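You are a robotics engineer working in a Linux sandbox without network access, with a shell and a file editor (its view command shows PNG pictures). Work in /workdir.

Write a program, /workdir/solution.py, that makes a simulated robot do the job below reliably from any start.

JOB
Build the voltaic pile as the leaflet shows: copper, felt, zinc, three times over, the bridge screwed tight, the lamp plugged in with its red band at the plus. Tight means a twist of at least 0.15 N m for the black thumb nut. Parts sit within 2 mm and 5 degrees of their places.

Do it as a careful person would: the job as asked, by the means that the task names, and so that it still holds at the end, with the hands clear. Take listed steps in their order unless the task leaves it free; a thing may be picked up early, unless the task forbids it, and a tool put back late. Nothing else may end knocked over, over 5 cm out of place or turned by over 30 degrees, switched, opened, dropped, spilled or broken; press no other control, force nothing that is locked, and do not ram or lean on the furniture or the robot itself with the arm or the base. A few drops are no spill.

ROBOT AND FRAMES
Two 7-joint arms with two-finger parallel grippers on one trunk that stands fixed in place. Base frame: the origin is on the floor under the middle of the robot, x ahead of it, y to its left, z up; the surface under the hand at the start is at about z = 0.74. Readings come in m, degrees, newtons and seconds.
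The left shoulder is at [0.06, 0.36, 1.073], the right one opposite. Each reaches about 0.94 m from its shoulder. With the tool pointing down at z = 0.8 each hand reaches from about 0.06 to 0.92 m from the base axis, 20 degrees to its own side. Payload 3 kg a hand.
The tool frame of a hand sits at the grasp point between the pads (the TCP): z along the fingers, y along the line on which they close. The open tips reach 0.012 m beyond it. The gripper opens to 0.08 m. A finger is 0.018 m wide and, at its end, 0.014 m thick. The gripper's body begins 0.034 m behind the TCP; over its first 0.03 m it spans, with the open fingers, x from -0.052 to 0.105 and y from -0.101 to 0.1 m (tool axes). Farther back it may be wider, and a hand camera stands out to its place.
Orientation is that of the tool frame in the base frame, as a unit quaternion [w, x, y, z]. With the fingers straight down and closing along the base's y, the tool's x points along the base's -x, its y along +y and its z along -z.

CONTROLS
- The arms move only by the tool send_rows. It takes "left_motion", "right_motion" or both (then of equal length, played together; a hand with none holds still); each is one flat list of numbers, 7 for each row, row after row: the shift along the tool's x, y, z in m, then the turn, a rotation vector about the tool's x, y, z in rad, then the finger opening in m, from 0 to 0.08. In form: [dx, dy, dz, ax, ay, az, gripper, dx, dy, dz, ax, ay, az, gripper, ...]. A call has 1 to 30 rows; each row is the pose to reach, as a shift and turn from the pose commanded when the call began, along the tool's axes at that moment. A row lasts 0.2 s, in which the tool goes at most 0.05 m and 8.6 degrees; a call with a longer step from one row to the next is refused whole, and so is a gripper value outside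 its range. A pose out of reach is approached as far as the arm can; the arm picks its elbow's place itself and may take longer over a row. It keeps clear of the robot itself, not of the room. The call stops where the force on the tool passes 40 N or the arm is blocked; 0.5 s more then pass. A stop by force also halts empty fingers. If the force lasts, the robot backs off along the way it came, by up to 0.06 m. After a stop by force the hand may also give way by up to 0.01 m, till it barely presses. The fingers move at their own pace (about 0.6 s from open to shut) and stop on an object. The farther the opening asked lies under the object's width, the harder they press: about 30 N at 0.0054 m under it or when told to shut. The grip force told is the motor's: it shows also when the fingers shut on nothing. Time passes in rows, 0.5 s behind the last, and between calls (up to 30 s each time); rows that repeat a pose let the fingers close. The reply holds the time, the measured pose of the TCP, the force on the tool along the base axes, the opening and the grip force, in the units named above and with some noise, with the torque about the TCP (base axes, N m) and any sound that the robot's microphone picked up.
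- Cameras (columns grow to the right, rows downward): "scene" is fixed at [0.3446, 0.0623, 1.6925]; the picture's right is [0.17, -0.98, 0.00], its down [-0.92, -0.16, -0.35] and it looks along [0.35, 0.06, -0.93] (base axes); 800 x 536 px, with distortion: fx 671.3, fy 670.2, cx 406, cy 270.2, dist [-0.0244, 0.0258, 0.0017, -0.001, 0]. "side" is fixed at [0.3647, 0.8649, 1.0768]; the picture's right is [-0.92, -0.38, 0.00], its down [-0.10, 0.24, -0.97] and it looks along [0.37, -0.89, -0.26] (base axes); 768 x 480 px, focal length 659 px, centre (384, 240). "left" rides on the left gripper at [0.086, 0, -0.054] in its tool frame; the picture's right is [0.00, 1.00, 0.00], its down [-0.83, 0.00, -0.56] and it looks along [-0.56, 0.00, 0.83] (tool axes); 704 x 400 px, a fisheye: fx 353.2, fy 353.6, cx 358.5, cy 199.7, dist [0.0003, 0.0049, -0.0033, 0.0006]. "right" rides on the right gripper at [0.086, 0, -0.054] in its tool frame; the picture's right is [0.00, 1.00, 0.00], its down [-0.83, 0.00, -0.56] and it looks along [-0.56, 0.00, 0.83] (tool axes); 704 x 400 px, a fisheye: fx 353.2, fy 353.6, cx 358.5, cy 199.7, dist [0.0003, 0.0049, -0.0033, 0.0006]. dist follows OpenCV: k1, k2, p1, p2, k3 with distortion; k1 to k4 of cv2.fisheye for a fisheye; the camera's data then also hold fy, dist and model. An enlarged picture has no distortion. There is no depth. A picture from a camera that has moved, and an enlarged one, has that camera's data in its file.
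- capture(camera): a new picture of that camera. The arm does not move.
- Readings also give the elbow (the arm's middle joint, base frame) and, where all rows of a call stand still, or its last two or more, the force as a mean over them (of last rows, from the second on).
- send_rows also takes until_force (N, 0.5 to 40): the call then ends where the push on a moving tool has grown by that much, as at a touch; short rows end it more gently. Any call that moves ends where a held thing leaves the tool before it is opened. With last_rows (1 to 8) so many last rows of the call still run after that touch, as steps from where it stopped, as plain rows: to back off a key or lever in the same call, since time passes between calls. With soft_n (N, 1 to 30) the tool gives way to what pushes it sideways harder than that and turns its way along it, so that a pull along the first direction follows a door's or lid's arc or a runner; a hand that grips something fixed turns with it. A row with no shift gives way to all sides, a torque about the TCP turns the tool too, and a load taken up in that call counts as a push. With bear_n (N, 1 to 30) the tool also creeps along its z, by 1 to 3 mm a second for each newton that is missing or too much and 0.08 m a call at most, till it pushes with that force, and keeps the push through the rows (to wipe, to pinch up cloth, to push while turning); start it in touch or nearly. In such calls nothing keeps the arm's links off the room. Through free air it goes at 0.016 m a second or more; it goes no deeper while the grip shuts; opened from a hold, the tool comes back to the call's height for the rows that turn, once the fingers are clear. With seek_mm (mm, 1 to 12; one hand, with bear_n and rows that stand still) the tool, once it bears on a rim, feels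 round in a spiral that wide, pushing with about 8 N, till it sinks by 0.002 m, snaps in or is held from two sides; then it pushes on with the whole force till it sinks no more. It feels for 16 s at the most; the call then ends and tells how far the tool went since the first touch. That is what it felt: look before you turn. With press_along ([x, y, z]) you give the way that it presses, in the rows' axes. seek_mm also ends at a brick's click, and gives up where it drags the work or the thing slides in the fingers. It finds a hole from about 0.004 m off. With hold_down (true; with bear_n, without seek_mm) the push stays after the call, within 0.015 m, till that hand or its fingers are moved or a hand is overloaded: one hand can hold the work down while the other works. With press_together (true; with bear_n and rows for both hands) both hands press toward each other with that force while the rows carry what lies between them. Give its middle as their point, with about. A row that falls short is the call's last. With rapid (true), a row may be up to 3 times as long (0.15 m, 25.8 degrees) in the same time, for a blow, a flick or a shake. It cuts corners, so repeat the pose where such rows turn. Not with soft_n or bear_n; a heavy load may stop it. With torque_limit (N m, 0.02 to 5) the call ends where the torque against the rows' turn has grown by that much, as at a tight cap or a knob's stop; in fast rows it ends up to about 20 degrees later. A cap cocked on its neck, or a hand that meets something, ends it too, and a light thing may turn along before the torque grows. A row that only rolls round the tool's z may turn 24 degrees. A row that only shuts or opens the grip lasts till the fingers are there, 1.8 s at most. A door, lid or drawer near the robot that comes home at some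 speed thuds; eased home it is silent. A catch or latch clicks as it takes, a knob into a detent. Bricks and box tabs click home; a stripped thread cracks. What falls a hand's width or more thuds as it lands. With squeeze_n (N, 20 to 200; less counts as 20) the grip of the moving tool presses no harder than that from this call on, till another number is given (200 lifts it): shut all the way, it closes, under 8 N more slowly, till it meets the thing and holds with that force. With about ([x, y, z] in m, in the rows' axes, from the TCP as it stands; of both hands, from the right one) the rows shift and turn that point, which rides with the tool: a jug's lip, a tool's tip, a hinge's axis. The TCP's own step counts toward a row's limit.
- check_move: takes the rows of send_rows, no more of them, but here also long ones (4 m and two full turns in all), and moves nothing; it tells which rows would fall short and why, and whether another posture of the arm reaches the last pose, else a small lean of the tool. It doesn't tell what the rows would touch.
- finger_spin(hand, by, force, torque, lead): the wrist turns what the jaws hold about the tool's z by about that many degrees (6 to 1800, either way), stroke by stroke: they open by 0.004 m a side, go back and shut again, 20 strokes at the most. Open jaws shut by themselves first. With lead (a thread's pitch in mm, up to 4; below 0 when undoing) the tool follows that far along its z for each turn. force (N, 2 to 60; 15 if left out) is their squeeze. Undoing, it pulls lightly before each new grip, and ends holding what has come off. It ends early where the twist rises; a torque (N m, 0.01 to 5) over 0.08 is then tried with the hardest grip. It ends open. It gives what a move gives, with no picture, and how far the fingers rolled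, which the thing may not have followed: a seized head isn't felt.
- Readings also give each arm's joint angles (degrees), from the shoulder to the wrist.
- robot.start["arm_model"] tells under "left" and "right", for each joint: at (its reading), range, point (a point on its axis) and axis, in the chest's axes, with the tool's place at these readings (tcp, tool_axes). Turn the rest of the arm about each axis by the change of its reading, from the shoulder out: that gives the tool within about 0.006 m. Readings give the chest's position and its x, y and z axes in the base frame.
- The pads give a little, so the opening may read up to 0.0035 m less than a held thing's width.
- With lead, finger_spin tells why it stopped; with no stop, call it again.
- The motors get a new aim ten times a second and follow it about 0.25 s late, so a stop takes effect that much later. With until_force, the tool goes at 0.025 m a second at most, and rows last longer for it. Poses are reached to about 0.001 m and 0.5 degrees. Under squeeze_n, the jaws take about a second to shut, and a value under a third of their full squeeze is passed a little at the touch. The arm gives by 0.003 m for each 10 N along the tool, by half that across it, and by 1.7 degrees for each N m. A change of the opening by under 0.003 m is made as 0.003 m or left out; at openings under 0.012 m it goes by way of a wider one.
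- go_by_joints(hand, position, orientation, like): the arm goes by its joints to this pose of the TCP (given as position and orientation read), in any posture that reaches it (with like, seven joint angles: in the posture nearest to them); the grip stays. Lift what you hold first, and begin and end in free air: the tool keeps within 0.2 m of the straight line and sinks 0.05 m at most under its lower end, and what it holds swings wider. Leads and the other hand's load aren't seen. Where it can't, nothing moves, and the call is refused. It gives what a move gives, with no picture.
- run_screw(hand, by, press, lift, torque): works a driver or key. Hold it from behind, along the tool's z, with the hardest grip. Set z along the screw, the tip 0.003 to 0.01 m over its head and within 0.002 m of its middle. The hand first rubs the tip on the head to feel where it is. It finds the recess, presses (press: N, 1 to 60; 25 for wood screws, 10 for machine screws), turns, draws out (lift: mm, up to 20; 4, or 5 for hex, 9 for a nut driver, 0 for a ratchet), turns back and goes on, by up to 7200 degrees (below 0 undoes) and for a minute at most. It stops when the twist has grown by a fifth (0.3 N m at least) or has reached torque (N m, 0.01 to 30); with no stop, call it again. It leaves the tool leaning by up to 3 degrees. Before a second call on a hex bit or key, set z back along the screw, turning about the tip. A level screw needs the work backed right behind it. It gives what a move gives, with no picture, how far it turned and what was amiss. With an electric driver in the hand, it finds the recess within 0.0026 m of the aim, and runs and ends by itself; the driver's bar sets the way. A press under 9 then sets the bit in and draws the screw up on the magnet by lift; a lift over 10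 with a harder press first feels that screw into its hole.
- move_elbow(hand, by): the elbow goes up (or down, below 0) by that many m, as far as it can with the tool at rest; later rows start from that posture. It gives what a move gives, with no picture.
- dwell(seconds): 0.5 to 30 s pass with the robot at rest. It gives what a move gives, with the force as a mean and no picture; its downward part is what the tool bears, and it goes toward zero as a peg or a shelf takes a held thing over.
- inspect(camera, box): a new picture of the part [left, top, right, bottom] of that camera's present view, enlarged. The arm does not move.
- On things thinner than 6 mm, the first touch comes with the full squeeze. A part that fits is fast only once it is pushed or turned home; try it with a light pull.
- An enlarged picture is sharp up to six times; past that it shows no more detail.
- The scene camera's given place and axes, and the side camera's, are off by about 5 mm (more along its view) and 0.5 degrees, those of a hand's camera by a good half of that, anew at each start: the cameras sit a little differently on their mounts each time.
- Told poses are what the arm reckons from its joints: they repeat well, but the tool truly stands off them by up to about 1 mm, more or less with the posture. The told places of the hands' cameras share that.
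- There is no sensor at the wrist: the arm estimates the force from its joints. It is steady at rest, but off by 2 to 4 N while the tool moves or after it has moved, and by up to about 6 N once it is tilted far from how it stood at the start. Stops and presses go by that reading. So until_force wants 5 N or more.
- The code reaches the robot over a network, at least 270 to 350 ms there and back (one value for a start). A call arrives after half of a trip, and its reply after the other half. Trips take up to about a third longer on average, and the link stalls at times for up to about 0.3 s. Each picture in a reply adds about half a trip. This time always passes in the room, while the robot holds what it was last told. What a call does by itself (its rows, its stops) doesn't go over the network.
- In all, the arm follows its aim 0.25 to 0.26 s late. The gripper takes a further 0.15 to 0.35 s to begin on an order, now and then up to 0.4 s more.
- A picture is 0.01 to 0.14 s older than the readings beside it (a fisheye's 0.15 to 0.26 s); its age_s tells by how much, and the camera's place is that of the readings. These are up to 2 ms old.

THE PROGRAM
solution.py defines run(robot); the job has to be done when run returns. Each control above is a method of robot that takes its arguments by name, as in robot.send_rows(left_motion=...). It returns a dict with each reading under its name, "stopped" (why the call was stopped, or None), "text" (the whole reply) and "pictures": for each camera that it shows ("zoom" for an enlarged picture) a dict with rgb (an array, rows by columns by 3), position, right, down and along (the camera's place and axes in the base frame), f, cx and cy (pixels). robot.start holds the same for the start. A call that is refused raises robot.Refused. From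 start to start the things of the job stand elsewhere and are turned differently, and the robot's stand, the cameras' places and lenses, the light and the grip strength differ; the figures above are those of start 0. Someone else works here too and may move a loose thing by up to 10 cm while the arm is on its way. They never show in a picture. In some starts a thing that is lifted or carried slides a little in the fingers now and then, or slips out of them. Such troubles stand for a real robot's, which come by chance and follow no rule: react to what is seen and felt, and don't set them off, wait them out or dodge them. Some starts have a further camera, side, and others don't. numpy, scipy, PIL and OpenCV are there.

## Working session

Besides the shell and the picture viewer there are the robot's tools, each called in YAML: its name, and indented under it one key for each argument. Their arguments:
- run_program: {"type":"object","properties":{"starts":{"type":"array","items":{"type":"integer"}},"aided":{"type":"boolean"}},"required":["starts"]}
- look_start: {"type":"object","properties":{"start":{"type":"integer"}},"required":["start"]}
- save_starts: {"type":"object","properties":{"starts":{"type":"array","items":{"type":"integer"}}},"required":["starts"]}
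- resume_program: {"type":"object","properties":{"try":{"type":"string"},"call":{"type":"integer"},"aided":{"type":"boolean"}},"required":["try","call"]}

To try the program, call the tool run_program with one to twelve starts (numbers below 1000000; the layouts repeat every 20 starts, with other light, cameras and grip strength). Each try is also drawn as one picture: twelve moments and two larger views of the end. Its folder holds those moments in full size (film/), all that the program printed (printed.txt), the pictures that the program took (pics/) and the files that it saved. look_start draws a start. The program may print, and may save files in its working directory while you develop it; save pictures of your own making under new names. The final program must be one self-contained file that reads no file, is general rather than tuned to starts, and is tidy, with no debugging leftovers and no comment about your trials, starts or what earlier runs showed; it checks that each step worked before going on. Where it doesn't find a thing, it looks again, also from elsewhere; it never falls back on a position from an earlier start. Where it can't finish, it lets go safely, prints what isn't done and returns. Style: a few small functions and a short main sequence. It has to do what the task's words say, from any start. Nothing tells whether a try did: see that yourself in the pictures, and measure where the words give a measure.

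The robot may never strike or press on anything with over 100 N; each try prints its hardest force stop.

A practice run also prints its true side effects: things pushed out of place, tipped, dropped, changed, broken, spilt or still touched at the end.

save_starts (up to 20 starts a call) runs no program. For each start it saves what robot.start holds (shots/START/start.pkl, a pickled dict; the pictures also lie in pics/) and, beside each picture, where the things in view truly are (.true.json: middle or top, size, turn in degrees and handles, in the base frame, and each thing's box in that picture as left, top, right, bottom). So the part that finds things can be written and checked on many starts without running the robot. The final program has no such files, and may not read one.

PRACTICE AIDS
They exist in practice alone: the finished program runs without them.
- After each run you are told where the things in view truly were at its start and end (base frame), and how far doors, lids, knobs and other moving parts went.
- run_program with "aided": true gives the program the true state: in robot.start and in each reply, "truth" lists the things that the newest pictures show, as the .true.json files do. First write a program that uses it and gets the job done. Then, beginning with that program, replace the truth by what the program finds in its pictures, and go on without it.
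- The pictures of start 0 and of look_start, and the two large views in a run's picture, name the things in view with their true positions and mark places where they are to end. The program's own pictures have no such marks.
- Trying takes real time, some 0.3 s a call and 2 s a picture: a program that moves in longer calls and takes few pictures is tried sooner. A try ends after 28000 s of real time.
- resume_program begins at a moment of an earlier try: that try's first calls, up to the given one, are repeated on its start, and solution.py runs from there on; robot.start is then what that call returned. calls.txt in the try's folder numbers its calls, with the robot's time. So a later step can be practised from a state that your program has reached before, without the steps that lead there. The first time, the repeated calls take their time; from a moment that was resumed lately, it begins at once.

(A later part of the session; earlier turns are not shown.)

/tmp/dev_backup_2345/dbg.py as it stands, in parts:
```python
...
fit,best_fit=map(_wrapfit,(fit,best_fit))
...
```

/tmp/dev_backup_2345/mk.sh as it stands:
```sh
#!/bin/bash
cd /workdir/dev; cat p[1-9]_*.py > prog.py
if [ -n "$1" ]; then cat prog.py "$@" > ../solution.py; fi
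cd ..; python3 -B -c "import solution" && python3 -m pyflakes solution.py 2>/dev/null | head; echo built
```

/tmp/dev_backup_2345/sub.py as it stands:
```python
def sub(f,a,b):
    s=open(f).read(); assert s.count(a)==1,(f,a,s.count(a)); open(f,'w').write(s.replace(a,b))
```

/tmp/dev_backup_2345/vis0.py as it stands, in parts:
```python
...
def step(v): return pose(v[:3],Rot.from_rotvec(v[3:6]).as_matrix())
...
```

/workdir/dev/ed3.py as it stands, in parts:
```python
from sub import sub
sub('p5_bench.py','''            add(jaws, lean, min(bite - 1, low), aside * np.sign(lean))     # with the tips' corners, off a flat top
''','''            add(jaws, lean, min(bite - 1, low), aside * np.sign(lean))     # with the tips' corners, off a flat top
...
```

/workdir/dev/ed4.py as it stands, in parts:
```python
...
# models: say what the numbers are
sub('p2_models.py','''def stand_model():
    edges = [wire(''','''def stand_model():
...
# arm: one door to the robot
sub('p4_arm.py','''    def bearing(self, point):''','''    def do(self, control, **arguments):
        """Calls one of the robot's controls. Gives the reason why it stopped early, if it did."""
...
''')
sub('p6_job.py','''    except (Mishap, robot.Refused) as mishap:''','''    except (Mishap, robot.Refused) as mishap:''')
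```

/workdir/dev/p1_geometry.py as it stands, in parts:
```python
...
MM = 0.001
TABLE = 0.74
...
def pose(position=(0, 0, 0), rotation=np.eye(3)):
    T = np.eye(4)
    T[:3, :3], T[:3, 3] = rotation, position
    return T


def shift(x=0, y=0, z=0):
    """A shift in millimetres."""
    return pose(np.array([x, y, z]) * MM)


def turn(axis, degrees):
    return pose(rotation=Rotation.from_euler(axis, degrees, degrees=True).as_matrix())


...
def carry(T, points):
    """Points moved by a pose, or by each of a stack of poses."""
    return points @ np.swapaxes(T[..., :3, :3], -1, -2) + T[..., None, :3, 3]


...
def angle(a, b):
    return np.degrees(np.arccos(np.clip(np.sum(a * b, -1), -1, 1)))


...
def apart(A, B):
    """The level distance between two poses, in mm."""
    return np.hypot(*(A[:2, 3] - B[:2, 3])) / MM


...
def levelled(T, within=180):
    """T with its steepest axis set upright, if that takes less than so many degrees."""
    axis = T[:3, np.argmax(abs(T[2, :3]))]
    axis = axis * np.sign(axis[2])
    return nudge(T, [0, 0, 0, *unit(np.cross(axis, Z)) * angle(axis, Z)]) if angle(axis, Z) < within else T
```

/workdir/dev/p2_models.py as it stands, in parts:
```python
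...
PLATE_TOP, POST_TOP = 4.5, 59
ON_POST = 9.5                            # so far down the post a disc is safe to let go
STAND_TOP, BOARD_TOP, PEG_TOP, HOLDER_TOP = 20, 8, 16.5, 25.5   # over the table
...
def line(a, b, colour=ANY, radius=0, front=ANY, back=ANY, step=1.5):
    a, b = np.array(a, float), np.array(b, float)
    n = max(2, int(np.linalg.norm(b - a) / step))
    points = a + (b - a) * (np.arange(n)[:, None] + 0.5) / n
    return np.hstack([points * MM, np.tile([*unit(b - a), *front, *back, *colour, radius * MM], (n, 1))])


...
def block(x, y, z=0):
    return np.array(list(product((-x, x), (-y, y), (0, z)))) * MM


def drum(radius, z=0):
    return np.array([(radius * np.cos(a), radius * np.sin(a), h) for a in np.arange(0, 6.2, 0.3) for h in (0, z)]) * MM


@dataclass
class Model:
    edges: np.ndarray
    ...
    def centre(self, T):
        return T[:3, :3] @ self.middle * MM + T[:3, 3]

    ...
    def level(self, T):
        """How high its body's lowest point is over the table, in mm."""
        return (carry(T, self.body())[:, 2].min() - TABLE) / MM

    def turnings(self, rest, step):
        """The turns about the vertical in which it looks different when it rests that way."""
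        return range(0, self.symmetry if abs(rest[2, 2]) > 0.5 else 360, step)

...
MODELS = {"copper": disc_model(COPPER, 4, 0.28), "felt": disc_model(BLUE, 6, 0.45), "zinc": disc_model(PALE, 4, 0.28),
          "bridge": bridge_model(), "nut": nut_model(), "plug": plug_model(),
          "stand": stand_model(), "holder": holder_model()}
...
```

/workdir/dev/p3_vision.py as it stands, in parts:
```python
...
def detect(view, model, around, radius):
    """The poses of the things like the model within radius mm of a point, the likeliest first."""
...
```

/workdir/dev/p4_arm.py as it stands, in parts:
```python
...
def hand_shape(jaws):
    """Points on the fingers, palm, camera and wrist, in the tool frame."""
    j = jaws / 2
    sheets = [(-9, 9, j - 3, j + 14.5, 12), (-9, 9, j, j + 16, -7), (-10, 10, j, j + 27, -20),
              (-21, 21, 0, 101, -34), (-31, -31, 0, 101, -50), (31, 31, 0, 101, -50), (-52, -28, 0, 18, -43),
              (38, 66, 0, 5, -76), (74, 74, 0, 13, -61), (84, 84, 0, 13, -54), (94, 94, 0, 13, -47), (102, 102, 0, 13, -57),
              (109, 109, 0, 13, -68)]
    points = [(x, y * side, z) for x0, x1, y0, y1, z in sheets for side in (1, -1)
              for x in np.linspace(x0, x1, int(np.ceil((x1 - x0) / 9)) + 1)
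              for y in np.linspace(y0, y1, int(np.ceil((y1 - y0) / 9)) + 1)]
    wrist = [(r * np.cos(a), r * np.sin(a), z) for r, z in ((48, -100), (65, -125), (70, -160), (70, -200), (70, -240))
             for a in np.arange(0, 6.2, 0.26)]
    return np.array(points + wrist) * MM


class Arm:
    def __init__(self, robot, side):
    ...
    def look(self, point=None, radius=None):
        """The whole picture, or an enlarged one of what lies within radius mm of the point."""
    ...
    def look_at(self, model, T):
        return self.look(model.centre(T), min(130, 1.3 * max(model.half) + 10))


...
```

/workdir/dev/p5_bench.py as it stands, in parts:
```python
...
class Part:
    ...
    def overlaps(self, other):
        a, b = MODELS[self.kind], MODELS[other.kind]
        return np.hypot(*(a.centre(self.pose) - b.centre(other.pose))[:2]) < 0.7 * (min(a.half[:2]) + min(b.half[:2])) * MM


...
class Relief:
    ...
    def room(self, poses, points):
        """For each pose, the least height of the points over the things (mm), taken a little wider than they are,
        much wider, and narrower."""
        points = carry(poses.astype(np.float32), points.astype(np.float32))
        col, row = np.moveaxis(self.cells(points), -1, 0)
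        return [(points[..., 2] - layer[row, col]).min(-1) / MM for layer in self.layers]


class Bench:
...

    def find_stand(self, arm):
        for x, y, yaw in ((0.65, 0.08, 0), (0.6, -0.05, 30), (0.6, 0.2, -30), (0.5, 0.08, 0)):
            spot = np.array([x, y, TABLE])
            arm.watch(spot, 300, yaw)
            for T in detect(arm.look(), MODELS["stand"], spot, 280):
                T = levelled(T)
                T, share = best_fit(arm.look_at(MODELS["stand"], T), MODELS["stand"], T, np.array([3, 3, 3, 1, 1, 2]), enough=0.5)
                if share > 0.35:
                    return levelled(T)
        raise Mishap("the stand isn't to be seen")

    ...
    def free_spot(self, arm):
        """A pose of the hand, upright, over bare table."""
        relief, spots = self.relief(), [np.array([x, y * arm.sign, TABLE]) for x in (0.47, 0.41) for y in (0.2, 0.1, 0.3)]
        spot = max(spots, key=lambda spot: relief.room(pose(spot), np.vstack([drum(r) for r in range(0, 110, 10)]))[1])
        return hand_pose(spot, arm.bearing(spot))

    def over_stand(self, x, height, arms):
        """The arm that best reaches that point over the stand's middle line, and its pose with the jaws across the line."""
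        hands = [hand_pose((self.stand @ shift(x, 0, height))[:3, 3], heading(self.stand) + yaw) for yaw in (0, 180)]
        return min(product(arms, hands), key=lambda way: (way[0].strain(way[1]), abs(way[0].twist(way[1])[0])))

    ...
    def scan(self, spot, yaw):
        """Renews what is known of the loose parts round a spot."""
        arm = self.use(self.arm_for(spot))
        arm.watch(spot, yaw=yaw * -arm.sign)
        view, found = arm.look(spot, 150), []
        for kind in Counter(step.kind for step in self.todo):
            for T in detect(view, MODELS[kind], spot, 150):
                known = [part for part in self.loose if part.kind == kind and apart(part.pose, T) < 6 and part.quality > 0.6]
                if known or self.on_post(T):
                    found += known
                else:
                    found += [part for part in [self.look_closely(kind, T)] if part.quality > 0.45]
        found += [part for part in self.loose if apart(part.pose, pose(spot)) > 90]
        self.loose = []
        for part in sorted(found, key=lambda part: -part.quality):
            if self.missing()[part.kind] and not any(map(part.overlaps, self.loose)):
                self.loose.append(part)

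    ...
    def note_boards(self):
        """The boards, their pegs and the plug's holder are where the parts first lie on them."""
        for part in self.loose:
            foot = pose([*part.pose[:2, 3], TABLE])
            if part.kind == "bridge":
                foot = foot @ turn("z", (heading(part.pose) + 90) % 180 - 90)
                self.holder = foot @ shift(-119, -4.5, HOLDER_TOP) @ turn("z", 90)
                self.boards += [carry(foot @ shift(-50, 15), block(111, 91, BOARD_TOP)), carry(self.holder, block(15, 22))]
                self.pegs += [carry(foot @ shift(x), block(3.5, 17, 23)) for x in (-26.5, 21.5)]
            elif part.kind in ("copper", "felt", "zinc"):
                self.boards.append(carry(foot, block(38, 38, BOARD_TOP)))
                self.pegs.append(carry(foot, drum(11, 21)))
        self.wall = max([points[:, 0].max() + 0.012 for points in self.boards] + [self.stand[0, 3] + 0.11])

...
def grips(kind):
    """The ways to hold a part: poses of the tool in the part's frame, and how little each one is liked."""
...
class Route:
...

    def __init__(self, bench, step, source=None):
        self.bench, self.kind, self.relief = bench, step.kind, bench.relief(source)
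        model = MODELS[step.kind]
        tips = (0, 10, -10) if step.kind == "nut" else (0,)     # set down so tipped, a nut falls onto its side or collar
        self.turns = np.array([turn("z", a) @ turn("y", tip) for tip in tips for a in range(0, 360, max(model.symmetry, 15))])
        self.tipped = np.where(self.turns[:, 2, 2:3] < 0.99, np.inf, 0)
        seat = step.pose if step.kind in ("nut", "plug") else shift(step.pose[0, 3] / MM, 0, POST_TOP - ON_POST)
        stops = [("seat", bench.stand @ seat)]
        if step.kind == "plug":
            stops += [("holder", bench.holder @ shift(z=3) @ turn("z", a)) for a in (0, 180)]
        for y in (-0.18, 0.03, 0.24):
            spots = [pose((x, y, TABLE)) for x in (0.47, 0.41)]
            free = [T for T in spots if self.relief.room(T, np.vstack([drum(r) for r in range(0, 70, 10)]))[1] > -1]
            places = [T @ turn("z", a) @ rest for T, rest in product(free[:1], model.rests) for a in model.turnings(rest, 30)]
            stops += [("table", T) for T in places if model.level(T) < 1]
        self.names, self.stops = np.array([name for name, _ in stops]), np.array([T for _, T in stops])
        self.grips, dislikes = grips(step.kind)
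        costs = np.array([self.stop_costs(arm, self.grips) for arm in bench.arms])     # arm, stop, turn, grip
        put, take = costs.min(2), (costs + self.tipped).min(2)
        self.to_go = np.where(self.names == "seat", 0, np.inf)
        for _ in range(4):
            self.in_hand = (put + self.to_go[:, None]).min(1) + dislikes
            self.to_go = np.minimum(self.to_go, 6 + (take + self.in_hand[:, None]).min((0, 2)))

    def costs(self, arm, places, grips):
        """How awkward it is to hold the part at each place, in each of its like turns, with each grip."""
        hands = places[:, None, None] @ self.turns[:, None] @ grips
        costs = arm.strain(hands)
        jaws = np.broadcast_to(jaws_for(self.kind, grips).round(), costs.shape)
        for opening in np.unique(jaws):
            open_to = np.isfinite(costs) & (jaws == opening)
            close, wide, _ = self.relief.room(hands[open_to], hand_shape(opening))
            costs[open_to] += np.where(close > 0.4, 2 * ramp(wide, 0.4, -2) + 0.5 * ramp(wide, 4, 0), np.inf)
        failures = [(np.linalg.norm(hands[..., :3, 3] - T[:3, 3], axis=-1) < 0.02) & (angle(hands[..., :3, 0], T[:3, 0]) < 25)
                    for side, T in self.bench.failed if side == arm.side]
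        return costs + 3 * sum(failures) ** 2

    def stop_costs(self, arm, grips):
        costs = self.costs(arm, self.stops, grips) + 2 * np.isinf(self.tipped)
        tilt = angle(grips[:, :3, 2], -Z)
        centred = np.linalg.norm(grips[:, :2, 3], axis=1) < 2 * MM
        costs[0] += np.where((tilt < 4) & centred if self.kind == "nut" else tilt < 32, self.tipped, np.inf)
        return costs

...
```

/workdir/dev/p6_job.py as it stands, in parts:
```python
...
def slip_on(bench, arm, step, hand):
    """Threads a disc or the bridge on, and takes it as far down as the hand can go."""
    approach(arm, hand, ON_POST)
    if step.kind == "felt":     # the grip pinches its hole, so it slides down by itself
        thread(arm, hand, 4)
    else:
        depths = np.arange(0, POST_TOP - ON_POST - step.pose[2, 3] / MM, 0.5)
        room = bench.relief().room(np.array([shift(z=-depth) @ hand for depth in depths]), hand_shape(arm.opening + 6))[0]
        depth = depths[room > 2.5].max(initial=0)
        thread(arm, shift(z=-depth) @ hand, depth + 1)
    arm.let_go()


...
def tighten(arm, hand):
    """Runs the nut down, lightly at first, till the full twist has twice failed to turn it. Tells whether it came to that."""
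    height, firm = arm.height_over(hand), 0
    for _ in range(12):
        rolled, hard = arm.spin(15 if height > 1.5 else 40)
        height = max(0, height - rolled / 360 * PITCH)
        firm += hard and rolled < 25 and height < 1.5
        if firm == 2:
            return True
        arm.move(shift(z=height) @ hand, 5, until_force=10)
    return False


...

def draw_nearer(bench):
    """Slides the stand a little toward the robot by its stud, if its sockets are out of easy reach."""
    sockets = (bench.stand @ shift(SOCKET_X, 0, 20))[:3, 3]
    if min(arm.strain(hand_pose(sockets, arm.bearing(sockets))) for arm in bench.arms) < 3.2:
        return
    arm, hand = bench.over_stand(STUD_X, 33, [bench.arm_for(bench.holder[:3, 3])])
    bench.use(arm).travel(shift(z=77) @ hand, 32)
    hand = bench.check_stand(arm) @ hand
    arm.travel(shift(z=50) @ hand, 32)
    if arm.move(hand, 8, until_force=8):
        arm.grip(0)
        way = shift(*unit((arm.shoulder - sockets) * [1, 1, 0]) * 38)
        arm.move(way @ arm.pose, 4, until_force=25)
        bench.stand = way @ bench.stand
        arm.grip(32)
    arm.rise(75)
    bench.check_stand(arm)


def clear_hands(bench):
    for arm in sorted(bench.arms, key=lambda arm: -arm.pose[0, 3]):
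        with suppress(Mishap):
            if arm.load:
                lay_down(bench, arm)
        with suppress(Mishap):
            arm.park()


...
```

```bash
cd /workdir/dev; export OMP_NUM_THREADS=1; cat > ed5.py <<'EOF'
from sub import sub
sub('p4_arm.py','''              (38, 66, 0, 5, -76), (74, 74, 0, 13, -61), (84, 84, 0, 13, -54), (94, 94, 0, 13, -47), (102, 102, 0, 13, -57),
              (109, 109, 0, 13, -68)]''','''              (38, 66, 0, 5, -76), (74, 74, 0, 13, -61), (84, 84, 0, 13, -54), (94, 94, 0, 13, -47),
              (102, 102, 0, 13, -57), (109, 109, 0, 13, -68)]     # from x, to x, from y, to y, z''')
sub('p5_bench.py','''        return np.hypot(*(a.centre(self.pose) - b.centre(other.pose))[:2]) < 0.7 * (min(a.half[:2]) + min(b.half[:2])) * MM
''','''        distance = np.hypot(*(a.centre(self.pose) - b.centre(other.pose))[:2]) / MM
        return distance < 0.7 * (min(a.half[:2]) + min(b.half[:2]))
''')
sub('p5_bench.py','''    def find_stand(self, arm):
''','''    def find_stand(self, arm):
        model = MODELS["stand"]
''')
sub('p5_bench.py','''            for T in detect(arm.look(), MODELS["stand"], spot, 280):
                T = levelled(T)
                T, share = best_fit(arm.look_at(MODELS["stand"], T), MODELS["stand"], T, np.array([3, 3, 3, 1, 1, 2]), enough=0.5)
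''','''            for T in map(levelled, detect(arm.look(), model, spot, 280)):
                T, share = best_fit(arm.look_at(model, T), model, T, np.array([3, 3, 3, 1, 1, 2]), enough=0.5)
''')
sub('p5_bench.py','''        relief, spots = self.relief(), [np.array([x, y * arm.sign, TABLE]) for x in (0.47, 0.41) for y in (0.2, 0.1, 0.3)]
        spot = max(spots, key=lambda spot: relief.room(pose(spot), np.vstack([drum(r) for r in range(0, 110, 10)]))[1])
''','''        spots = [np.array([x, y * arm.sign, TABLE]) for x in (0.47, 0.41) for y in (0.2, 0.1, 0.3)]
        relief = self.relief()
        spot = max(spots, key=lambda spot: relief.room(pose(spot), area(100))[1])
''')
sub('p5_bench.py','''self.relief.room(T, np.vstack([drum(r) for r in range(0, 70, 10)]))[1] > -1]''','''self.relief.room(T, area(60))[1] > -1]''')
sub('p2_models.py','''@dataclass
class Model:''','''def area(radius):
    return np.vstack([drum(r) for r in range(0, radius + 1, 10)])


@dataclass
class Model:''')
sub('p5_bench.py','''"""The arm that best reaches that point over the stand's middle line, and its pose with the jaws across the line."""''','''"""The arm that best reaches that point over the stand's middle line, and its pose with the jaws across it."""''')
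sub('p5_bench.py','''                known = [part for part in self.loose if part.kind == kind and apart(part.pose, T) < 6 and part.quality > 0.6]
''','''                known = [part for part in self.loose
                         if part.kind == kind and apart(part.pose, T) < 6 and part.quality > 0.6]
''')
sub('p5_bench.py','''                self.boards += [carry(foot @ shift(-50, 15), block(111, 91, BOARD_TOP)), carry(self.holder, block(15, 22))]
''','''                self.boards.append(carry(foot @ shift(-50, 15), block(111, 91, BOARD_TOP)))
                self.boards.append(carry(self.holder, block(15, 22)))
''')
s=open('p5_bench.py').read()
a=s.index("    def __init__(self, bench, step, source=None):"); b=s.index("    def costs(self, arm, places, grips):")
s=s[:a]+'''    def __init__(self, bench, step, source=None):
        self.bench, self.kind, self.relief = bench, step.kind, bench.relief(source)
        tips = (0, 10, -10) if step.kind == "nut" else (0,)     # set down tipped, a nut falls onto its side or collar
        yaws = range(0, 360, max(MODELS[step.kind].symmetry, 15))
        self.turns = np.array([turn("z", yaw) @ turn("y", tip) for tip, yaw in product(tips, yaws)])
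        self.tipped = np.where(self.turns[:, 2, 2:3] < 0.99, np.inf, 0)
        self.names, self.stops = map(np.array, zip(*self.possible_stops(step)))
        self.grips, dislikes = grips(step.kind)
        costs = np.array([self.stop_costs(arm, self.grips) for arm in bench.arms])     # arm, stop, turn, grip
        put, take = costs.min(2), (costs + self.tipped).min(2)
        self.to_go = np.where(self.names == "seat", 0, np.inf)
        for _ in range(4):
            self.in_hand = (put + self.to_go[:, None]).min(1) + dislikes
            self.to_go = np.minimum(self.to_go, 6 + (take + self.in_hand[:, None]).min((0, 2)))

    def possible_stops(self, step):
        """The names and poses of the places where the part can be let go, its seat first."""
        model = MODELS[step.kind]
        seat = step.pose if step.kind in ("nut", "plug") else shift(step.pose[0, 3] / MM, 0, POST_TOP - ON_POST)
        stops = [("seat", self.bench.stand @ seat)]
        if step.kind == "plug":
            stops += [("holder", self.bench.holder @ shift(z=3) @ turn("z", yaw)) for yaw in (0, 180)]
        lying = [turn("z", yaw) @ rest for rest in model.rests for yaw in model.turnings(rest, 30)]
        for y in (-0.18, 0.03, 0.24):
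            spots = [pose((x, y, TABLE)) for x in (0.47, 0.41)]
            free = [spot for spot in spots if self.relief.room(spot, area(60))[1] > -1]
            stops += [("table", spot @ T) for spot, T in product(free[:1], lying) if model.level(spot @ T) < 1]
        return stops

'''+s[b:]
open('p5_bench.py','w').write(s)
sub('p5_bench.py','''        failures = [(np.linalg.norm(hands[..., :3, 3] - T[:3, 3], axis=-1) < 0.02) & (angle(hands[..., :3, 0], T[:3, 0]) < 25)
                    for side, T in self.bench.failed if side == arm.side]
''','''        failures = [(np.linalg.norm(hands[..., :3, 3] - T[:3, 3], axis=-1) < 20 * MM)
                    & (angle(hands[..., :3, 0], T[:3, 0]) < 25) for side, T in self.bench.failed if side == arm.side]
''')
sub('p6_job.py','''        room = bench.relief().room(np.array([shift(z=-depth) @ hand for depth in depths]), hand_shape(arm.opening + 6))[0]
        depth = depths[room > 2.5].max(initial=0)
''','''        hands = np.array([shift(z=-depth) @ hand for depth in depths])
        depth = depths[bench.relief().room(hands, hand_shape(arm.opening + 6))[0] > 2.5].max(initial=0)
''')
sub('p6_job.py','''"""Runs the nut down, lightly at first, till the full twist has twice failed to turn it. Tells whether it came to that."""''','''"""Runs the nut down, lightly at first, till the full twist has twice failed to turn it. Tells whether it has."""''')
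sub('p6_job.py','''        draw_nearer(bench)
        while''','''        with suppress(Mishap):
            draw_nearer(bench)
        while''')
EOF
python3 ed5.py; ./mk.sh dbg.py; awk 'length>120 {print FILENAME": "FNR": "$0}' p[1-6]_*.py; python3 plan.py | tail -21 | cut -c1-100 | sed -n '5p;10,12p;16p'; python3 e13.py 042_start111 plug | head -3
```

```text
built
4 l0.1/0 l0.1/0 l0.1/0 l0.1/0 l0.1/0 l0.1/0 l0.1/0 r0.2/0 r0.1/0 l3.3/0 r0.1/0 r6.4/0
8 r0.1/0 l0.1/0 r0.1/0 l0.1/0 l0.1/0 l0.1/0 l0.1/0 r0.1/0 l0.1/0 r0.8/0 r0.1/0 r0.1/0
9 l0.1/0 l0.1/0 l0.1/0 l0.1/0 l0.1/0 l0.1/0 l0.2/0 l1.9/20 l0.1/0 l8.1/20 r6.6/0 r7.0/10
10 l0.1/0 l0.1/0 l0.1/0 l0.1/0 l0.1/0 l0.1/0 l0.2/0 r1.4/20 l0.1/0 l7.1/30 r6.3/0 r7.1/10
14 l0.1/0 l0.1/0 l0.1/0 l0.1/0 l0.1/0 l0.1/0 l0.1/0 r0.4/10 l0.1/0 r0.9/0 r1.5/0 r0.1/0
042_start111 44 scan plug logq 0.88 t 90.0 new 0.84 t90 lev -0.0 [-0.  0.  0.] 2.8s
042_start111 48 scan plug logq 0.29 t 90.0 new 0.20 t0 lev 20.0 [-8.3 17.8 -6. ] 1.5s
042_start111 374 pick_up plug logq 0.84 t 90.0 new 0.80 t90 lev -0.1 [ 0.1  0.  -0.5] 2.7sTraceback (most recent call last):
  File "/workdir/dev/e13.py", line 13, in <module>
    print(d[8:],n,who,k,'logq',q,'t',t,'new %.2f t%.0f'%(qb,prog.angle(b[:3,2],prog.Z)),'lev %.1f'%M.level(b),((b[:3,3]-c)*1e3).round(1),'%.1fs'%(time.time()-t0),flush=True)
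    ~~~~~^^^^^^^^^^^^^^^^^^^^^^^^^^^^^^^^^^^^^^^^^^^^^^^^^^^^^^^^^^^^^^^^^^^^^^^^^^^^^^^^^^^^^^^^^^^^^^^^^^^^^^^^^^^^^^^^^^^^^^^^^^^^^^^^^^^^^^^^^^^^^^^^^^^^^^^^^^^^^^^^^^^^
BrokenPipeError: [Errno 32] Broken pipe
Exception ignored on flushing sys.stdout:
BrokenPipeError: [Errno 32] Broken pipe
```

run_program:
  starts: [128,129,132,133,135,137,138,139]

```text
start 128: the program ran to its end; ended at 1137 s after 366 calls; force stops 0; side effects: none; picture: runs/049_start128/film.png
truly, at the start (base frame, m): pile stand middle [0.643, 0.107, 0.78], turned -16.0 degrees; copper disc middle [0.687, 0.404, 0.759], turned -78.0 degrees; felt disc middle [0.546, 0.373, 0.76], turned -78.0 degrees; zinc disc middle [0.563, -0.072, 0.759], turned -90.0 degrees; copper disc middle [0.562, 0.299, 0.759], turned -78.0 degrees; felt disc middle [0.707, -0.072, 0.76], turned -90.0 degrees; zinc disc middle [0.632, 0.314, 0.759], turned -78.0 degrees; copper disc middle [0.635, -0.072, 0.759], turned -90.0 degrees; felt disc middle [0.703, 0.329, 0.76], turned -78.0 degrees; zinc disc middle [0.616, 0.389, 0.759], turned -78.0 degrees; brass bridge middle [0.685, -0.14, 0.759], turned 0.0 degrees; black thumb nut middle [0.683, -0.19, 0.755], turned -122.0 degrees; black thumb nut middle [0.625, -0.194, 0.755], turned -90.0 degrees; lamp plug middle [0.497, -0.091, 0.75], turned -159.0 degrees; fittings board middle [0.635, -0.125, 0.753], turned -90.0 degrees; disc board middle [0.624, 0.351, 0.75], turned -78.0 degrees
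truly, at the end (base frame, m): pile stand middle [0.641, 0.107, 0.78], turned -17.0 degrees; copper disc middle [0.582, 0.125, 0.795], turned -120.0 degrees; felt disc middle [0.582, 0.124, 0.772], turned -110.0 degrees; zinc disc middle [0.582, 0.124, 0.804], turned -60.0 degrees; copper disc middle [0.582, 0.125, 0.781], turned -102.0 degrees; felt disc middle [0.582, 0.124, 0.8], turned -40.0 degrees; zinc disc middle [0.581, 0.124, 0.777], turned -105.0 degrees; copper disc middle [0.581, 0.124, 0.767], turned -74.0 degrees; felt disc middle [0.582, 0.124, 0.786], turned -101.0 degrees; zinc disc middle [0.582, 0.125, 0.791], turned -117.0 degrees; brass bridge middle [0.617, 0.113, 0.809], turned 164.0 degrees; black thumb nut middle [0.582, 0.124, 0.818], turned -34.0 degrees; black thumb nut middle [0.653, 0.103, 0.818], turned 70.0 degrees; lamp plug middle [0.716, 0.085, 0.771], turned -17.0 degrees; disc board middle [0.624, 0.351, 0.75], turned -78.0 degrees; orange t-shirt middle [0.589, 0.697, 0.771], its own corners (two of the hem, then the upper outer ends) [[0.621, 0.708, 0.749], [0.595, 0.715, 0.741], [0.531, 0.783, 0.741], [0.616, 0.597, 0.742]], the middle of its top edge [0.545, 0.68, 0.742], 21% lying open
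The pile is built.

start 129: the program ran to its end; ended at 1374 s after 445 calls; force stops 0; side effects: none; picture: runs/049_start129/film.png
truly, at the start (base frame, m): pile stand middle [0.738, 0.151, 0.78], turned 144.0 degrees; copper disc middle [0.807, 0.463, 0.759], turned -87.0 degrees; felt disc middle [0.664, 0.455, 0.76], turned -87.0 degrees; zinc disc middle [0.663, -0.022, 0.759], turned -90.0 degrees; copper disc middle [0.668, 0.38, 0.759], turned -87.0 degrees; felt disc middle [0.807, -0.022, 0.76], turned -90.0 degrees; zinc disc middle [0.739, 0.383, 0.759], turned -87.0 degrees; copper disc middle [0.735, -0.022, 0.759], turned -90.0 degrees; felt disc middle [0.811, 0.387, 0.76], turned -87.0 degrees; zinc disc middle [0.735, 0.459, 0.759], turned -87.0 degrees; brass bridge middle [0.785, -0.09, 0.759], turned 0.0 degrees; black thumb nut middle [0.807, -0.129, 0.755], turned 17.0 degrees; black thumb nut middle [0.707, -0.111, 0.755], turned 12.0 degrees; lamp plug middle [0.581, -0.066, 0.75], turned -168.0 degrees; fittings board middle [0.735, -0.075, 0.753], turned -90.0 degrees; disc board middle [0.737, 0.421, 0.75], turned -87.0 degrees
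truly, at the end (base frame, m): pile stand middle [0.736, 0.152, 0.78], turned 144.0 degrees; copper disc middle [0.787, 0.115, 0.781], turned -123.0 degrees; felt disc middle [0.786, 0.115, 0.772], turned -120.0 degrees; zinc disc middle [0.786, 0.115, 0.777], turned -83.0 degrees; copper disc middle [0.786, 0.114, 0.767], turned -113.0 degrees; felt disc middle [0.786, 0.115, 0.8], turned -123.0 degrees; zinc disc middle [0.786, 0.115, 0.805], turned -103.0 degrees; copper disc middle [0.786, 0.115, 0.795], turned -78.0 degrees; felt disc middle [0.786, 0.115, 0.786], turned -116.0 degrees; zinc disc middle [0.786, 0.115, 0.791], turned -122.0 degrees; brass bridge middle [0.757, 0.137, 0.809], turned 143.0 degrees; black thumb nut middle [0.727, 0.159, 0.818], turned -171.0 degrees; black thumb nut middle [0.786, 0.115, 0.818], turned -111.0 degrees; lamp plug middle [0.674, 0.198, 0.771], turned 144.0 degrees; disc board middle [0.737, 0.421, 0.75], turned -87.0 degrees
The pile is built.

start 132: the program ran to its end; ended at 1147 s after 361 calls; force stops 0; side effects: none; picture: runs/049_start132/film.png
truly, at the start (base frame, m): pile stand middle [0.648, 0.018, 0.78], turned -164.0 degrees; copper disc middle [0.799, 0.294, 0.759], turned -82.0 degrees; felt disc middle [0.656, 0.274, 0.76], turned -82.0 degrees; zinc disc middle [0.663, -0.171, 0.759], turned -91.0 degrees; copper disc middle [0.667, 0.199, 0.759], turned -82.0 degrees; felt disc middle [0.807, -0.172, 0.76], turned -90.0 degrees; zinc disc middle [0.738, 0.209, 0.759], turned -82.0 degrees; copper disc middle [0.735, -0.172, 0.759], turned -90.0 degrees; felt disc middle [0.809, 0.218, 0.76], turned -82.0 degrees; zinc disc middle [0.728, 0.284, 0.759], turned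 -82.0 degrees; brass bridge middle [0.785, -0.24, 0.759], turned 0.0 degrees; black thumb nut middle [0.832, -0.29, 0.755], turned -121.0 degrees; black thumb nut middle [0.756, -0.295, 0.755], turned 116.0 degrees; lamp plug middle [0.642, -0.205, 0.758], turned 58.0 degrees; disc board middle [0.733, 0.246, 0.75], turned -82.0 degrees; fittings board middle [0.735, -0.225, 0.753], turned -90.0 degrees
truly, at the end (base frame, m): pile stand middle [0.647, 0.018, 0.78], turned -164.0 degrees; copper disc middle [0.706, 0.035, 0.767], turned -109.0 degrees; felt disc middle [0.706, 0.035, 0.772], turned -109.0 degrees; zinc disc middle [0.706, 0.035, 0.777], turned -75.0 degrees; copper disc middle [0.707, 0.035, 0.795], turned -101.0 degrees; felt disc middle [0.706, 0.035, 0.8], turned -56.0 degrees; zinc disc middle [0.706, 0.035, 0.791], turned -98.0 degrees; copper disc middle [0.706, 0.034, 0.781], turned -79.0 degrees; felt disc middle [0.706, 0.034, 0.786], turned -114.0 degrees; zinc disc middle [0.706, 0.035, 0.804], turned -81.0 degrees; brass bridge middle [0.671, 0.025, 0.809], turned 17.0 degrees; black thumb nut middle [0.635, 0.014, 0.818], turned 58.0 degrees; black thumb nut middle [0.706, 0.035, 0.818], turned -146.0 degrees; lamp plug middle [0.572, -0.004, 0.771], turned -164.0 degrees; orange t-shirt middle [0.689, 0.597, 0.771], its own corners (two of the hem, then the upper outer ends) [[0.721, 0.608, 0.749], [0.695, 0.615, 0.741], [0.631, 0.683, 0.741], [0.716, 0.497, 0.742]], the middle of its top edge [0.645, 0.58, 0.742], 21% lying open
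Step 9: the part slipped out of the fingers.
The pile is built.

start 133: the program ran to its end; ended at 1217 s after 394 calls; force stops 0; side effects: none; picture: runs/049_start133/film.png
truly, at the start (base frame, m): pile stand middle [0.594, 0.029, 0.78], turned -156.0 degrees; copper disc middle [0.747, 0.318, 0.759], turned -83.0 degrees; felt disc middle [0.604, 0.299, 0.76], turned -83.0 degrees; zinc disc middle [0.623, -0.17, 0.759], turned -88.0 degrees; copper disc middle [0.614, 0.224, 0.759], turned -83.0 degrees; felt disc middle [0.767, -0.166, 0.76], turned -88.0 degrees; zinc disc middle [0.685, 0.233, 0.759], turned -83.0 degrees; copper disc middle [0.695, -0.168, 0.759], turned -88.0 degrees; felt disc middle [0.757, 0.243, 0.76], turned -83.0 degrees; zinc disc middle [0.675, 0.309, 0.759], turned -83.0 degrees; brass bridge middle [0.747, -0.235, 0.759], turned 2.0 degrees; black thumb nut middle [0.764, -0.288, 0.755], turned -88.0 degrees; black thumb nut middle [0.689, -0.29, 0.755], turned -88.0 degrees; lamp plug middle [0.54, -0.282, 0.75], turned -86.0 degrees; fittings board middle [0.697, -0.221, 0.753], turned -88.0 degrees; disc board middle [0.68, 0.271, 0.75], turned -83.0 degrees
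truly, at the end (base frame, m): pile stand middle [0.593, 0.029, 0.78], turned -156.0 degrees; copper disc middle [0.65, 0.054, 0.795], turned -98.0 degrees; felt disc middle [0.65, 0.054, 0.786], turned -88.0 degrees; zinc disc middle [0.649, 0.054, 0.777], turned -61.0 degrees; copper disc middle [0.649, 0.055, 0.781], turned -91.0 degrees; felt disc middle [0.65, 0.055, 0.8], turned -52.0 degrees; zinc disc middle [0.649, 0.054, 0.791], turned -84.0 degrees; copper disc middle [0.649, 0.054, 0.767], turned -65.0 degrees; felt disc middle [0.649, 0.054, 0.772], turned -94.0 degrees; zinc disc middle [0.65, 0.055, 0.805], turned -91.0 degrees; brass bridge middle [0.616, 0.04, 0.809], turned -156.0 degrees; black thumb nut middle [0.65, 0.054, 0.818], turned 44.0 degrees; black thumb nut middle [0.582, 0.024, 0.818], turned 72.0 degrees; lamp plug middle [0.522, -0.003, 0.771], turned -156.0 degrees; orange t-shirt middle [0.639, 0.597, 0.771], its own corners (two of the hem, then the upper outer ends) [[0.671, 0.608, 0.749], [0.645, 0.615, 0.741], [0.581, 0.683, 0.741], [0.666, 0.497, 0.742]], the middle of its top edge [0.595, 0.58, 0.742], 21% lying open; disc board middle [0.68, 0.271, 0.75], turned -83.0 degrees
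Step 10: the part slipped out of the fingers.
The pile is built.

start 135: the program ran to its end; ended at 1335 s after 418 calls; force stops 0; side effects: none; picture: runs/049_start135/film.png
truly, at the start (base frame, m): pile stand middle [0.626, 0.027, 0.78], turned -172.0 degrees; copper disc middle [0.749, 0.298, 0.759], turned -90.0 degrees; felt disc middle [0.605, 0.298, 0.76], turned -90.0 degrees; zinc disc middle [0.621, -0.173, 0.759], turned -87.0 degrees; copper disc middle [0.604, 0.222, 0.759], turned -90.0 degrees; felt disc middle [0.765, -0.167, 0.76], turned -87.0 degrees; zinc disc middle [0.676, 0.222, 0.759], turned -90.0 degrees; copper disc middle [0.693, -0.17, 0.759], turned -87.0 degrees; felt disc middle [0.748, 0.222, 0.76], turned -90.0 degrees; zinc disc middle [0.677, 0.298, 0.759], turned -90.0 degrees; brass bridge middle [0.746, -0.236, 0.759], turned 3.0 degrees; black thumb nut middle [0.783, -0.297, 0.755], turned 83.0 degrees; black thumb nut middle [0.688, -0.293, 0.755], turned -87.0 degrees; lamp plug middle [0.52, -0.151, 0.75], turned 146.0 degrees; fittings board middle [0.695, -0.223, 0.753], turned -87.0 degrees; disc board middle [0.676, 0.26, 0.75], turned -90.0 degrees
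truly, at the end (base frame, m): pile stand middle [0.626, 0.027, 0.78], turned -172.0 degrees; copper disc middle [0.687, 0.036, 0.795], turned -110.0 degrees; felt disc middle [0.688, 0.035, 0.786], turned -109.0 degrees; zinc disc middle [0.687, 0.035, 0.791], turned -70.0 degrees; copper disc middle [0.688, 0.036, 0.767], turned -99.0 degrees; felt disc middle [0.688, 0.036, 0.799], turned -60.0 degrees; zinc disc middle [0.688, 0.035, 0.804], turned -105.0 degrees; copper disc middle [0.688, 0.035, 0.781], turned -69.0 degrees; felt disc middle [0.688, 0.035, 0.772], turned -102.0 degrees; zinc disc middle [0.688, 0.035, 0.777], turned -105.0 degrees; brass bridge middle [0.651, 0.031, 0.809], turned 7.0 degrees; black thumb nut middle [0.614, 0.026, 0.818], turned -121.0 degrees; black thumb nut middle [0.688, 0.036, 0.818], turned -4.0 degrees; lamp plug middle [0.549, 0.017, 0.771], turned -172.0 degrees; orange t-shirt middle [0.639, 0.597, 0.771], its own corners (two of the hem, then the upper outer ends) [[0.671, 0.608, 0.749], [0.645, 0.615, 0.741], [0.581, 0.683, 0.741], [0.666, 0.497, 0.742]], the middle of its top edge [0.595, 0.58, 0.742], 21% lying open; disc board middle [0.676, 0.26, 0.75], turned -90.0 degrees
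Step 12: the hand met something on its way to the nut.
The pile is built.

start 137: the program ran to its end; ended at 1272 s after 395 calls; force stops 0; side effects: none; picture: runs/049_start137/film.png
truly, at the start (base frame, m): pile stand middle [0.552, 0.097, 0.78], turned 161.0 degrees; copper disc middle [0.718, 0.335, 0.759], turned -92.0 degrees; felt disc middle [0.574, 0.341, 0.76], turned -92.0 degrees; zinc disc middle [0.575, -0.125, 0.759], turned -91.0 degrees; copper disc middle [0.571, 0.265, 0.759], turned -92.0 degrees; felt disc middle [0.719, -0.128, 0.76], turned -91.0 degrees; zinc disc middle [0.643, 0.262, 0.759], turned -92.0 degrees; copper disc middle [0.647, -0.127, 0.759], turned -91.0 degrees; felt disc middle [0.715, 0.259, 0.76], turned -92.0 degrees; zinc disc middle [0.646, 0.338, 0.759], turned -92.0 degrees; brass bridge middle [0.696, -0.196, 0.759], turned -1.0 degrees; black thumb nut middle [0.693, -0.244, 0.755], turned 46.0 degrees; black thumb nut middle [0.635, -0.249, 0.755], turned -91.0 degrees; lamp plug middle [0.52, -0.238, 0.755], turned 179.0 degrees; disc board middle [0.645, 0.3, 0.75], turned -92.0 degrees; fittings board middle [0.646, -0.18, 0.753], turned -91.0 degrees
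truly, at the end (base frame, m): pile stand middle [0.552, 0.095, 0.78], turned 161.0 degrees; copper disc middle [0.61, 0.076, 0.795], turned -131.0 degrees; felt disc middle [0.61, 0.075, 0.786], turned -117.0 degrees; zinc disc middle [0.61, 0.075, 0.777], turned -72.0 degrees; copper disc middle [0.61, 0.075, 0.781], turned -117.0 degrees; felt disc middle [0.61, 0.075, 0.8], turned -45.0 degrees; zinc disc middle [0.611, 0.075, 0.791], turned -118.0 degrees; copper disc middle [0.611, 0.075, 0.767], turned -91.0 degrees; felt disc middle [0.611, 0.075, 0.772], turned -116.0 degrees; zinc disc middle [0.611, 0.076, 0.805], turned -128.0 degrees; brass bridge middle [0.576, 0.088, 0.809], turned 161.0 degrees; black thumb nut middle [0.541, 0.099, 0.818], turned 175.0 degrees; black thumb nut middle [0.611, 0.075, 0.818], turned 51.0 degrees; lamp plug middle [0.478, 0.12, 0.771], turned 161.0 degrees; orange t-shirt middle [0.589, 0.647, 0.771], its own corners (two of the hem, then the upper outer ends) [[0.621, 0.658, 0.749], [0.595, 0.665, 0.741], [0.531, 0.733, 0.741], [0.616, 0.547, 0.742]], the middle of its top edge [0.545, 0.63, 0.742], 21% lying open; disc board middle [0.645, 0.3, 0.75], turned -92.0 degrees
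Step 1: the part slipped out of the fingers.
The pile is built.

start 138: the program ran to its end; ended at 1282 s after 400 calls; force stops 0; side effects: none; picture: runs/049_start138/film.png
truly, at the start (base frame, m): pile stand middle [0.649, -0.012, 0.78], turned 6.0 degrees; copper disc middle [0.746, 0.292, 0.759], turned -88.0 degrees; felt disc middle [0.602, 0.287, 0.76], turned -88.0 degrees; zinc disc middle [0.612, -0.179, 0.759], turned -85.0 degrees; copper disc middle [0.604, 0.211, 0.759], turned -88.0 degrees; felt disc middle [0.755, -0.167, 0.76], turned -85.0 degrees; zinc disc middle [0.676, 0.213, 0.759], turned -88.0 degrees; copper disc middle [0.684, -0.173, 0.759], turned -85.0 degrees; felt disc middle [0.748, 0.216, 0.76], turned -88.0 degrees; zinc disc middle [0.674, 0.289, 0.759], turned -88.0 degrees; brass bridge middle [0.739, -0.237, 0.759], turned 5.0 degrees; black thumb nut middle [0.728, -0.3, 0.755], turned -165.0 degrees; black thumb nut middle [0.684, -0.296, 0.755], turned -85.0 degrees; lamp plug middle [0.534, -0.213, 0.75], turned 91.0 degrees; disc board middle [0.675, 0.251, 0.75], turned -88.0 degrees; fittings board middle [0.688, -0.226, 0.753], turned -85.0 degrees
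truly, at the end (base frame, m): pile stand middle [0.648, -0.012, 0.78], turned 6.0 degrees; copper disc middle [0.587, -0.018, 0.78], turned -119.0 degrees; felt disc middle [0.587, -0.018, 0.772], turned -120.0 degrees; zinc disc middle [0.586, -0.019, 0.79], turned -71.0 degrees; copper disc middle [0.586, -0.019, 0.794], turned -108.0 degrees; felt disc middle [0.586, -0.019, 0.785], turned -67.0 degrees; zinc disc middle [0.586, -0.019, 0.777], turned -113.0 degrees; copper disc middle [0.586, -0.019, 0.767], turned -67.0 degrees; felt disc middle [0.586, -0.019, 0.799], turned -120.0 degrees; zinc disc middle [0.586, -0.019, 0.804], turned -113.0 degrees; brass bridge middle [0.622, -0.015, 0.809], turned 6.0 degrees; black thumb nut middle [0.586, -0.019, 0.817], turned -139.0 degrees; black thumb nut middle [0.659, -0.011, 0.818], turned 35.0 degrees; lamp plug middle [0.725, -0.004, 0.771], turned 6.0 degrees; orange t-shirt middle [0.639, 0.597, 0.771], its own corners (two of the hem, then the upper outer ends) [[0.671, 0.608, 0.749], [0.645, 0.615, 0.741], [0.581, 0.683, 0.741], [0.666, 0.497, 0.742]], the middle of its top edge [0.595, 0.58, 0.742], 21% lying open; fittings board middle [0.688, -0.226, 0.753], turned -85.0 degrees
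Step 11: the nut is no longer where it was.
The pile is built.

start 139: the program ran to its end; ended at 1180 s after 374 calls; force stops 0; side effects: none; picture: runs/049_start139/film.png
truly, at the start (base frame, m): pile stand middle [0.64, 0.113, 0.78], turned 5.0 degrees; copper disc middle [0.715, 0.36, 0.759], turned -97.0 degrees; felt disc middle [0.572, 0.378, 0.76], turned -97.0 degrees; zinc disc middle [0.544, -0.129, 0.759], turned -86.0 degrees; copper disc middle [0.562, 0.303, 0.759], turned -97.0 degrees; felt disc middle [0.688, -0.118, 0.76], turned -86.0 degrees; zinc disc middle [0.634, 0.294, 0.759], turned -97.0 degrees; copper disc middle [0.616, -0.124, 0.759], turned -86.0 degrees; felt disc middle [0.705, 0.285, 0.76], turned -97.0 degrees; zinc disc middle [0.643, 0.369, 0.759], turned -97.0 degrees; brass bridge middle [0.671, -0.188, 0.759], turned 4.0 degrees; black thumb nut middle [0.667, -0.25, 0.755], turned 79.0 degrees; black thumb nut middle [0.616, -0.246, 0.755], turned -86.0 degrees; lamp plug middle [0.504, -0.221, 0.756], turned -176.0 degrees; fittings board middle [0.62, -0.176, 0.753], turned -86.0 degrees; disc board middle [0.638, 0.332, 0.75], turned -97.0 degrees
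truly, at the end (base frame, m): pile stand middle [0.64, 0.113, 0.78], turned 5.0 degrees; copper disc middle [0.578, 0.108, 0.794], turned -133.0 degrees; felt disc middle [0.578, 0.108, 0.786], turned -132.0 degrees; zinc disc middle [0.578, 0.108, 0.791], turned -70.0 degrees; copper disc middle [0.578, 0.108, 0.781], turned -109.0 degrees; felt disc middle [0.578, 0.108, 0.799], turned -65.0 degrees; zinc disc middle [0.577, 0.108, 0.804], turned -110.0 degrees; copper disc middle [0.578, 0.108, 0.767], turned -74.0 degrees; felt disc middle [0.577, 0.108, 0.772], turned -113.0 degrees; zinc disc middle [0.578, 0.108, 0.777], turned -128.0 degrees; brass bridge middle [0.614, 0.11, 0.809], turned 5.0 degrees; black thumb nut middle [0.651, 0.114, 0.818], turned -122.0 degrees; black thumb nut middle [0.578, 0.108, 0.818], turned -27.0 degrees; lamp plug middle [0.717, 0.12, 0.771], turned 5.0 degrees; orange t-shirt middle [0.589, 0.647, 0.771], its own corners (two of the hem, then the upper outer ends) [[0.621, 0.658, 0.749], [0.595, 0.665, 0.741], [0.531, 0.733, 0.741], [0.616, 0.547, 0.742]], the middle of its top edge [0.545, 0.63, 0.742], 21% lying open; disc board middle [0.638, 0.332, 0.75], turned -97.0 degrees
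The pile is built.
```

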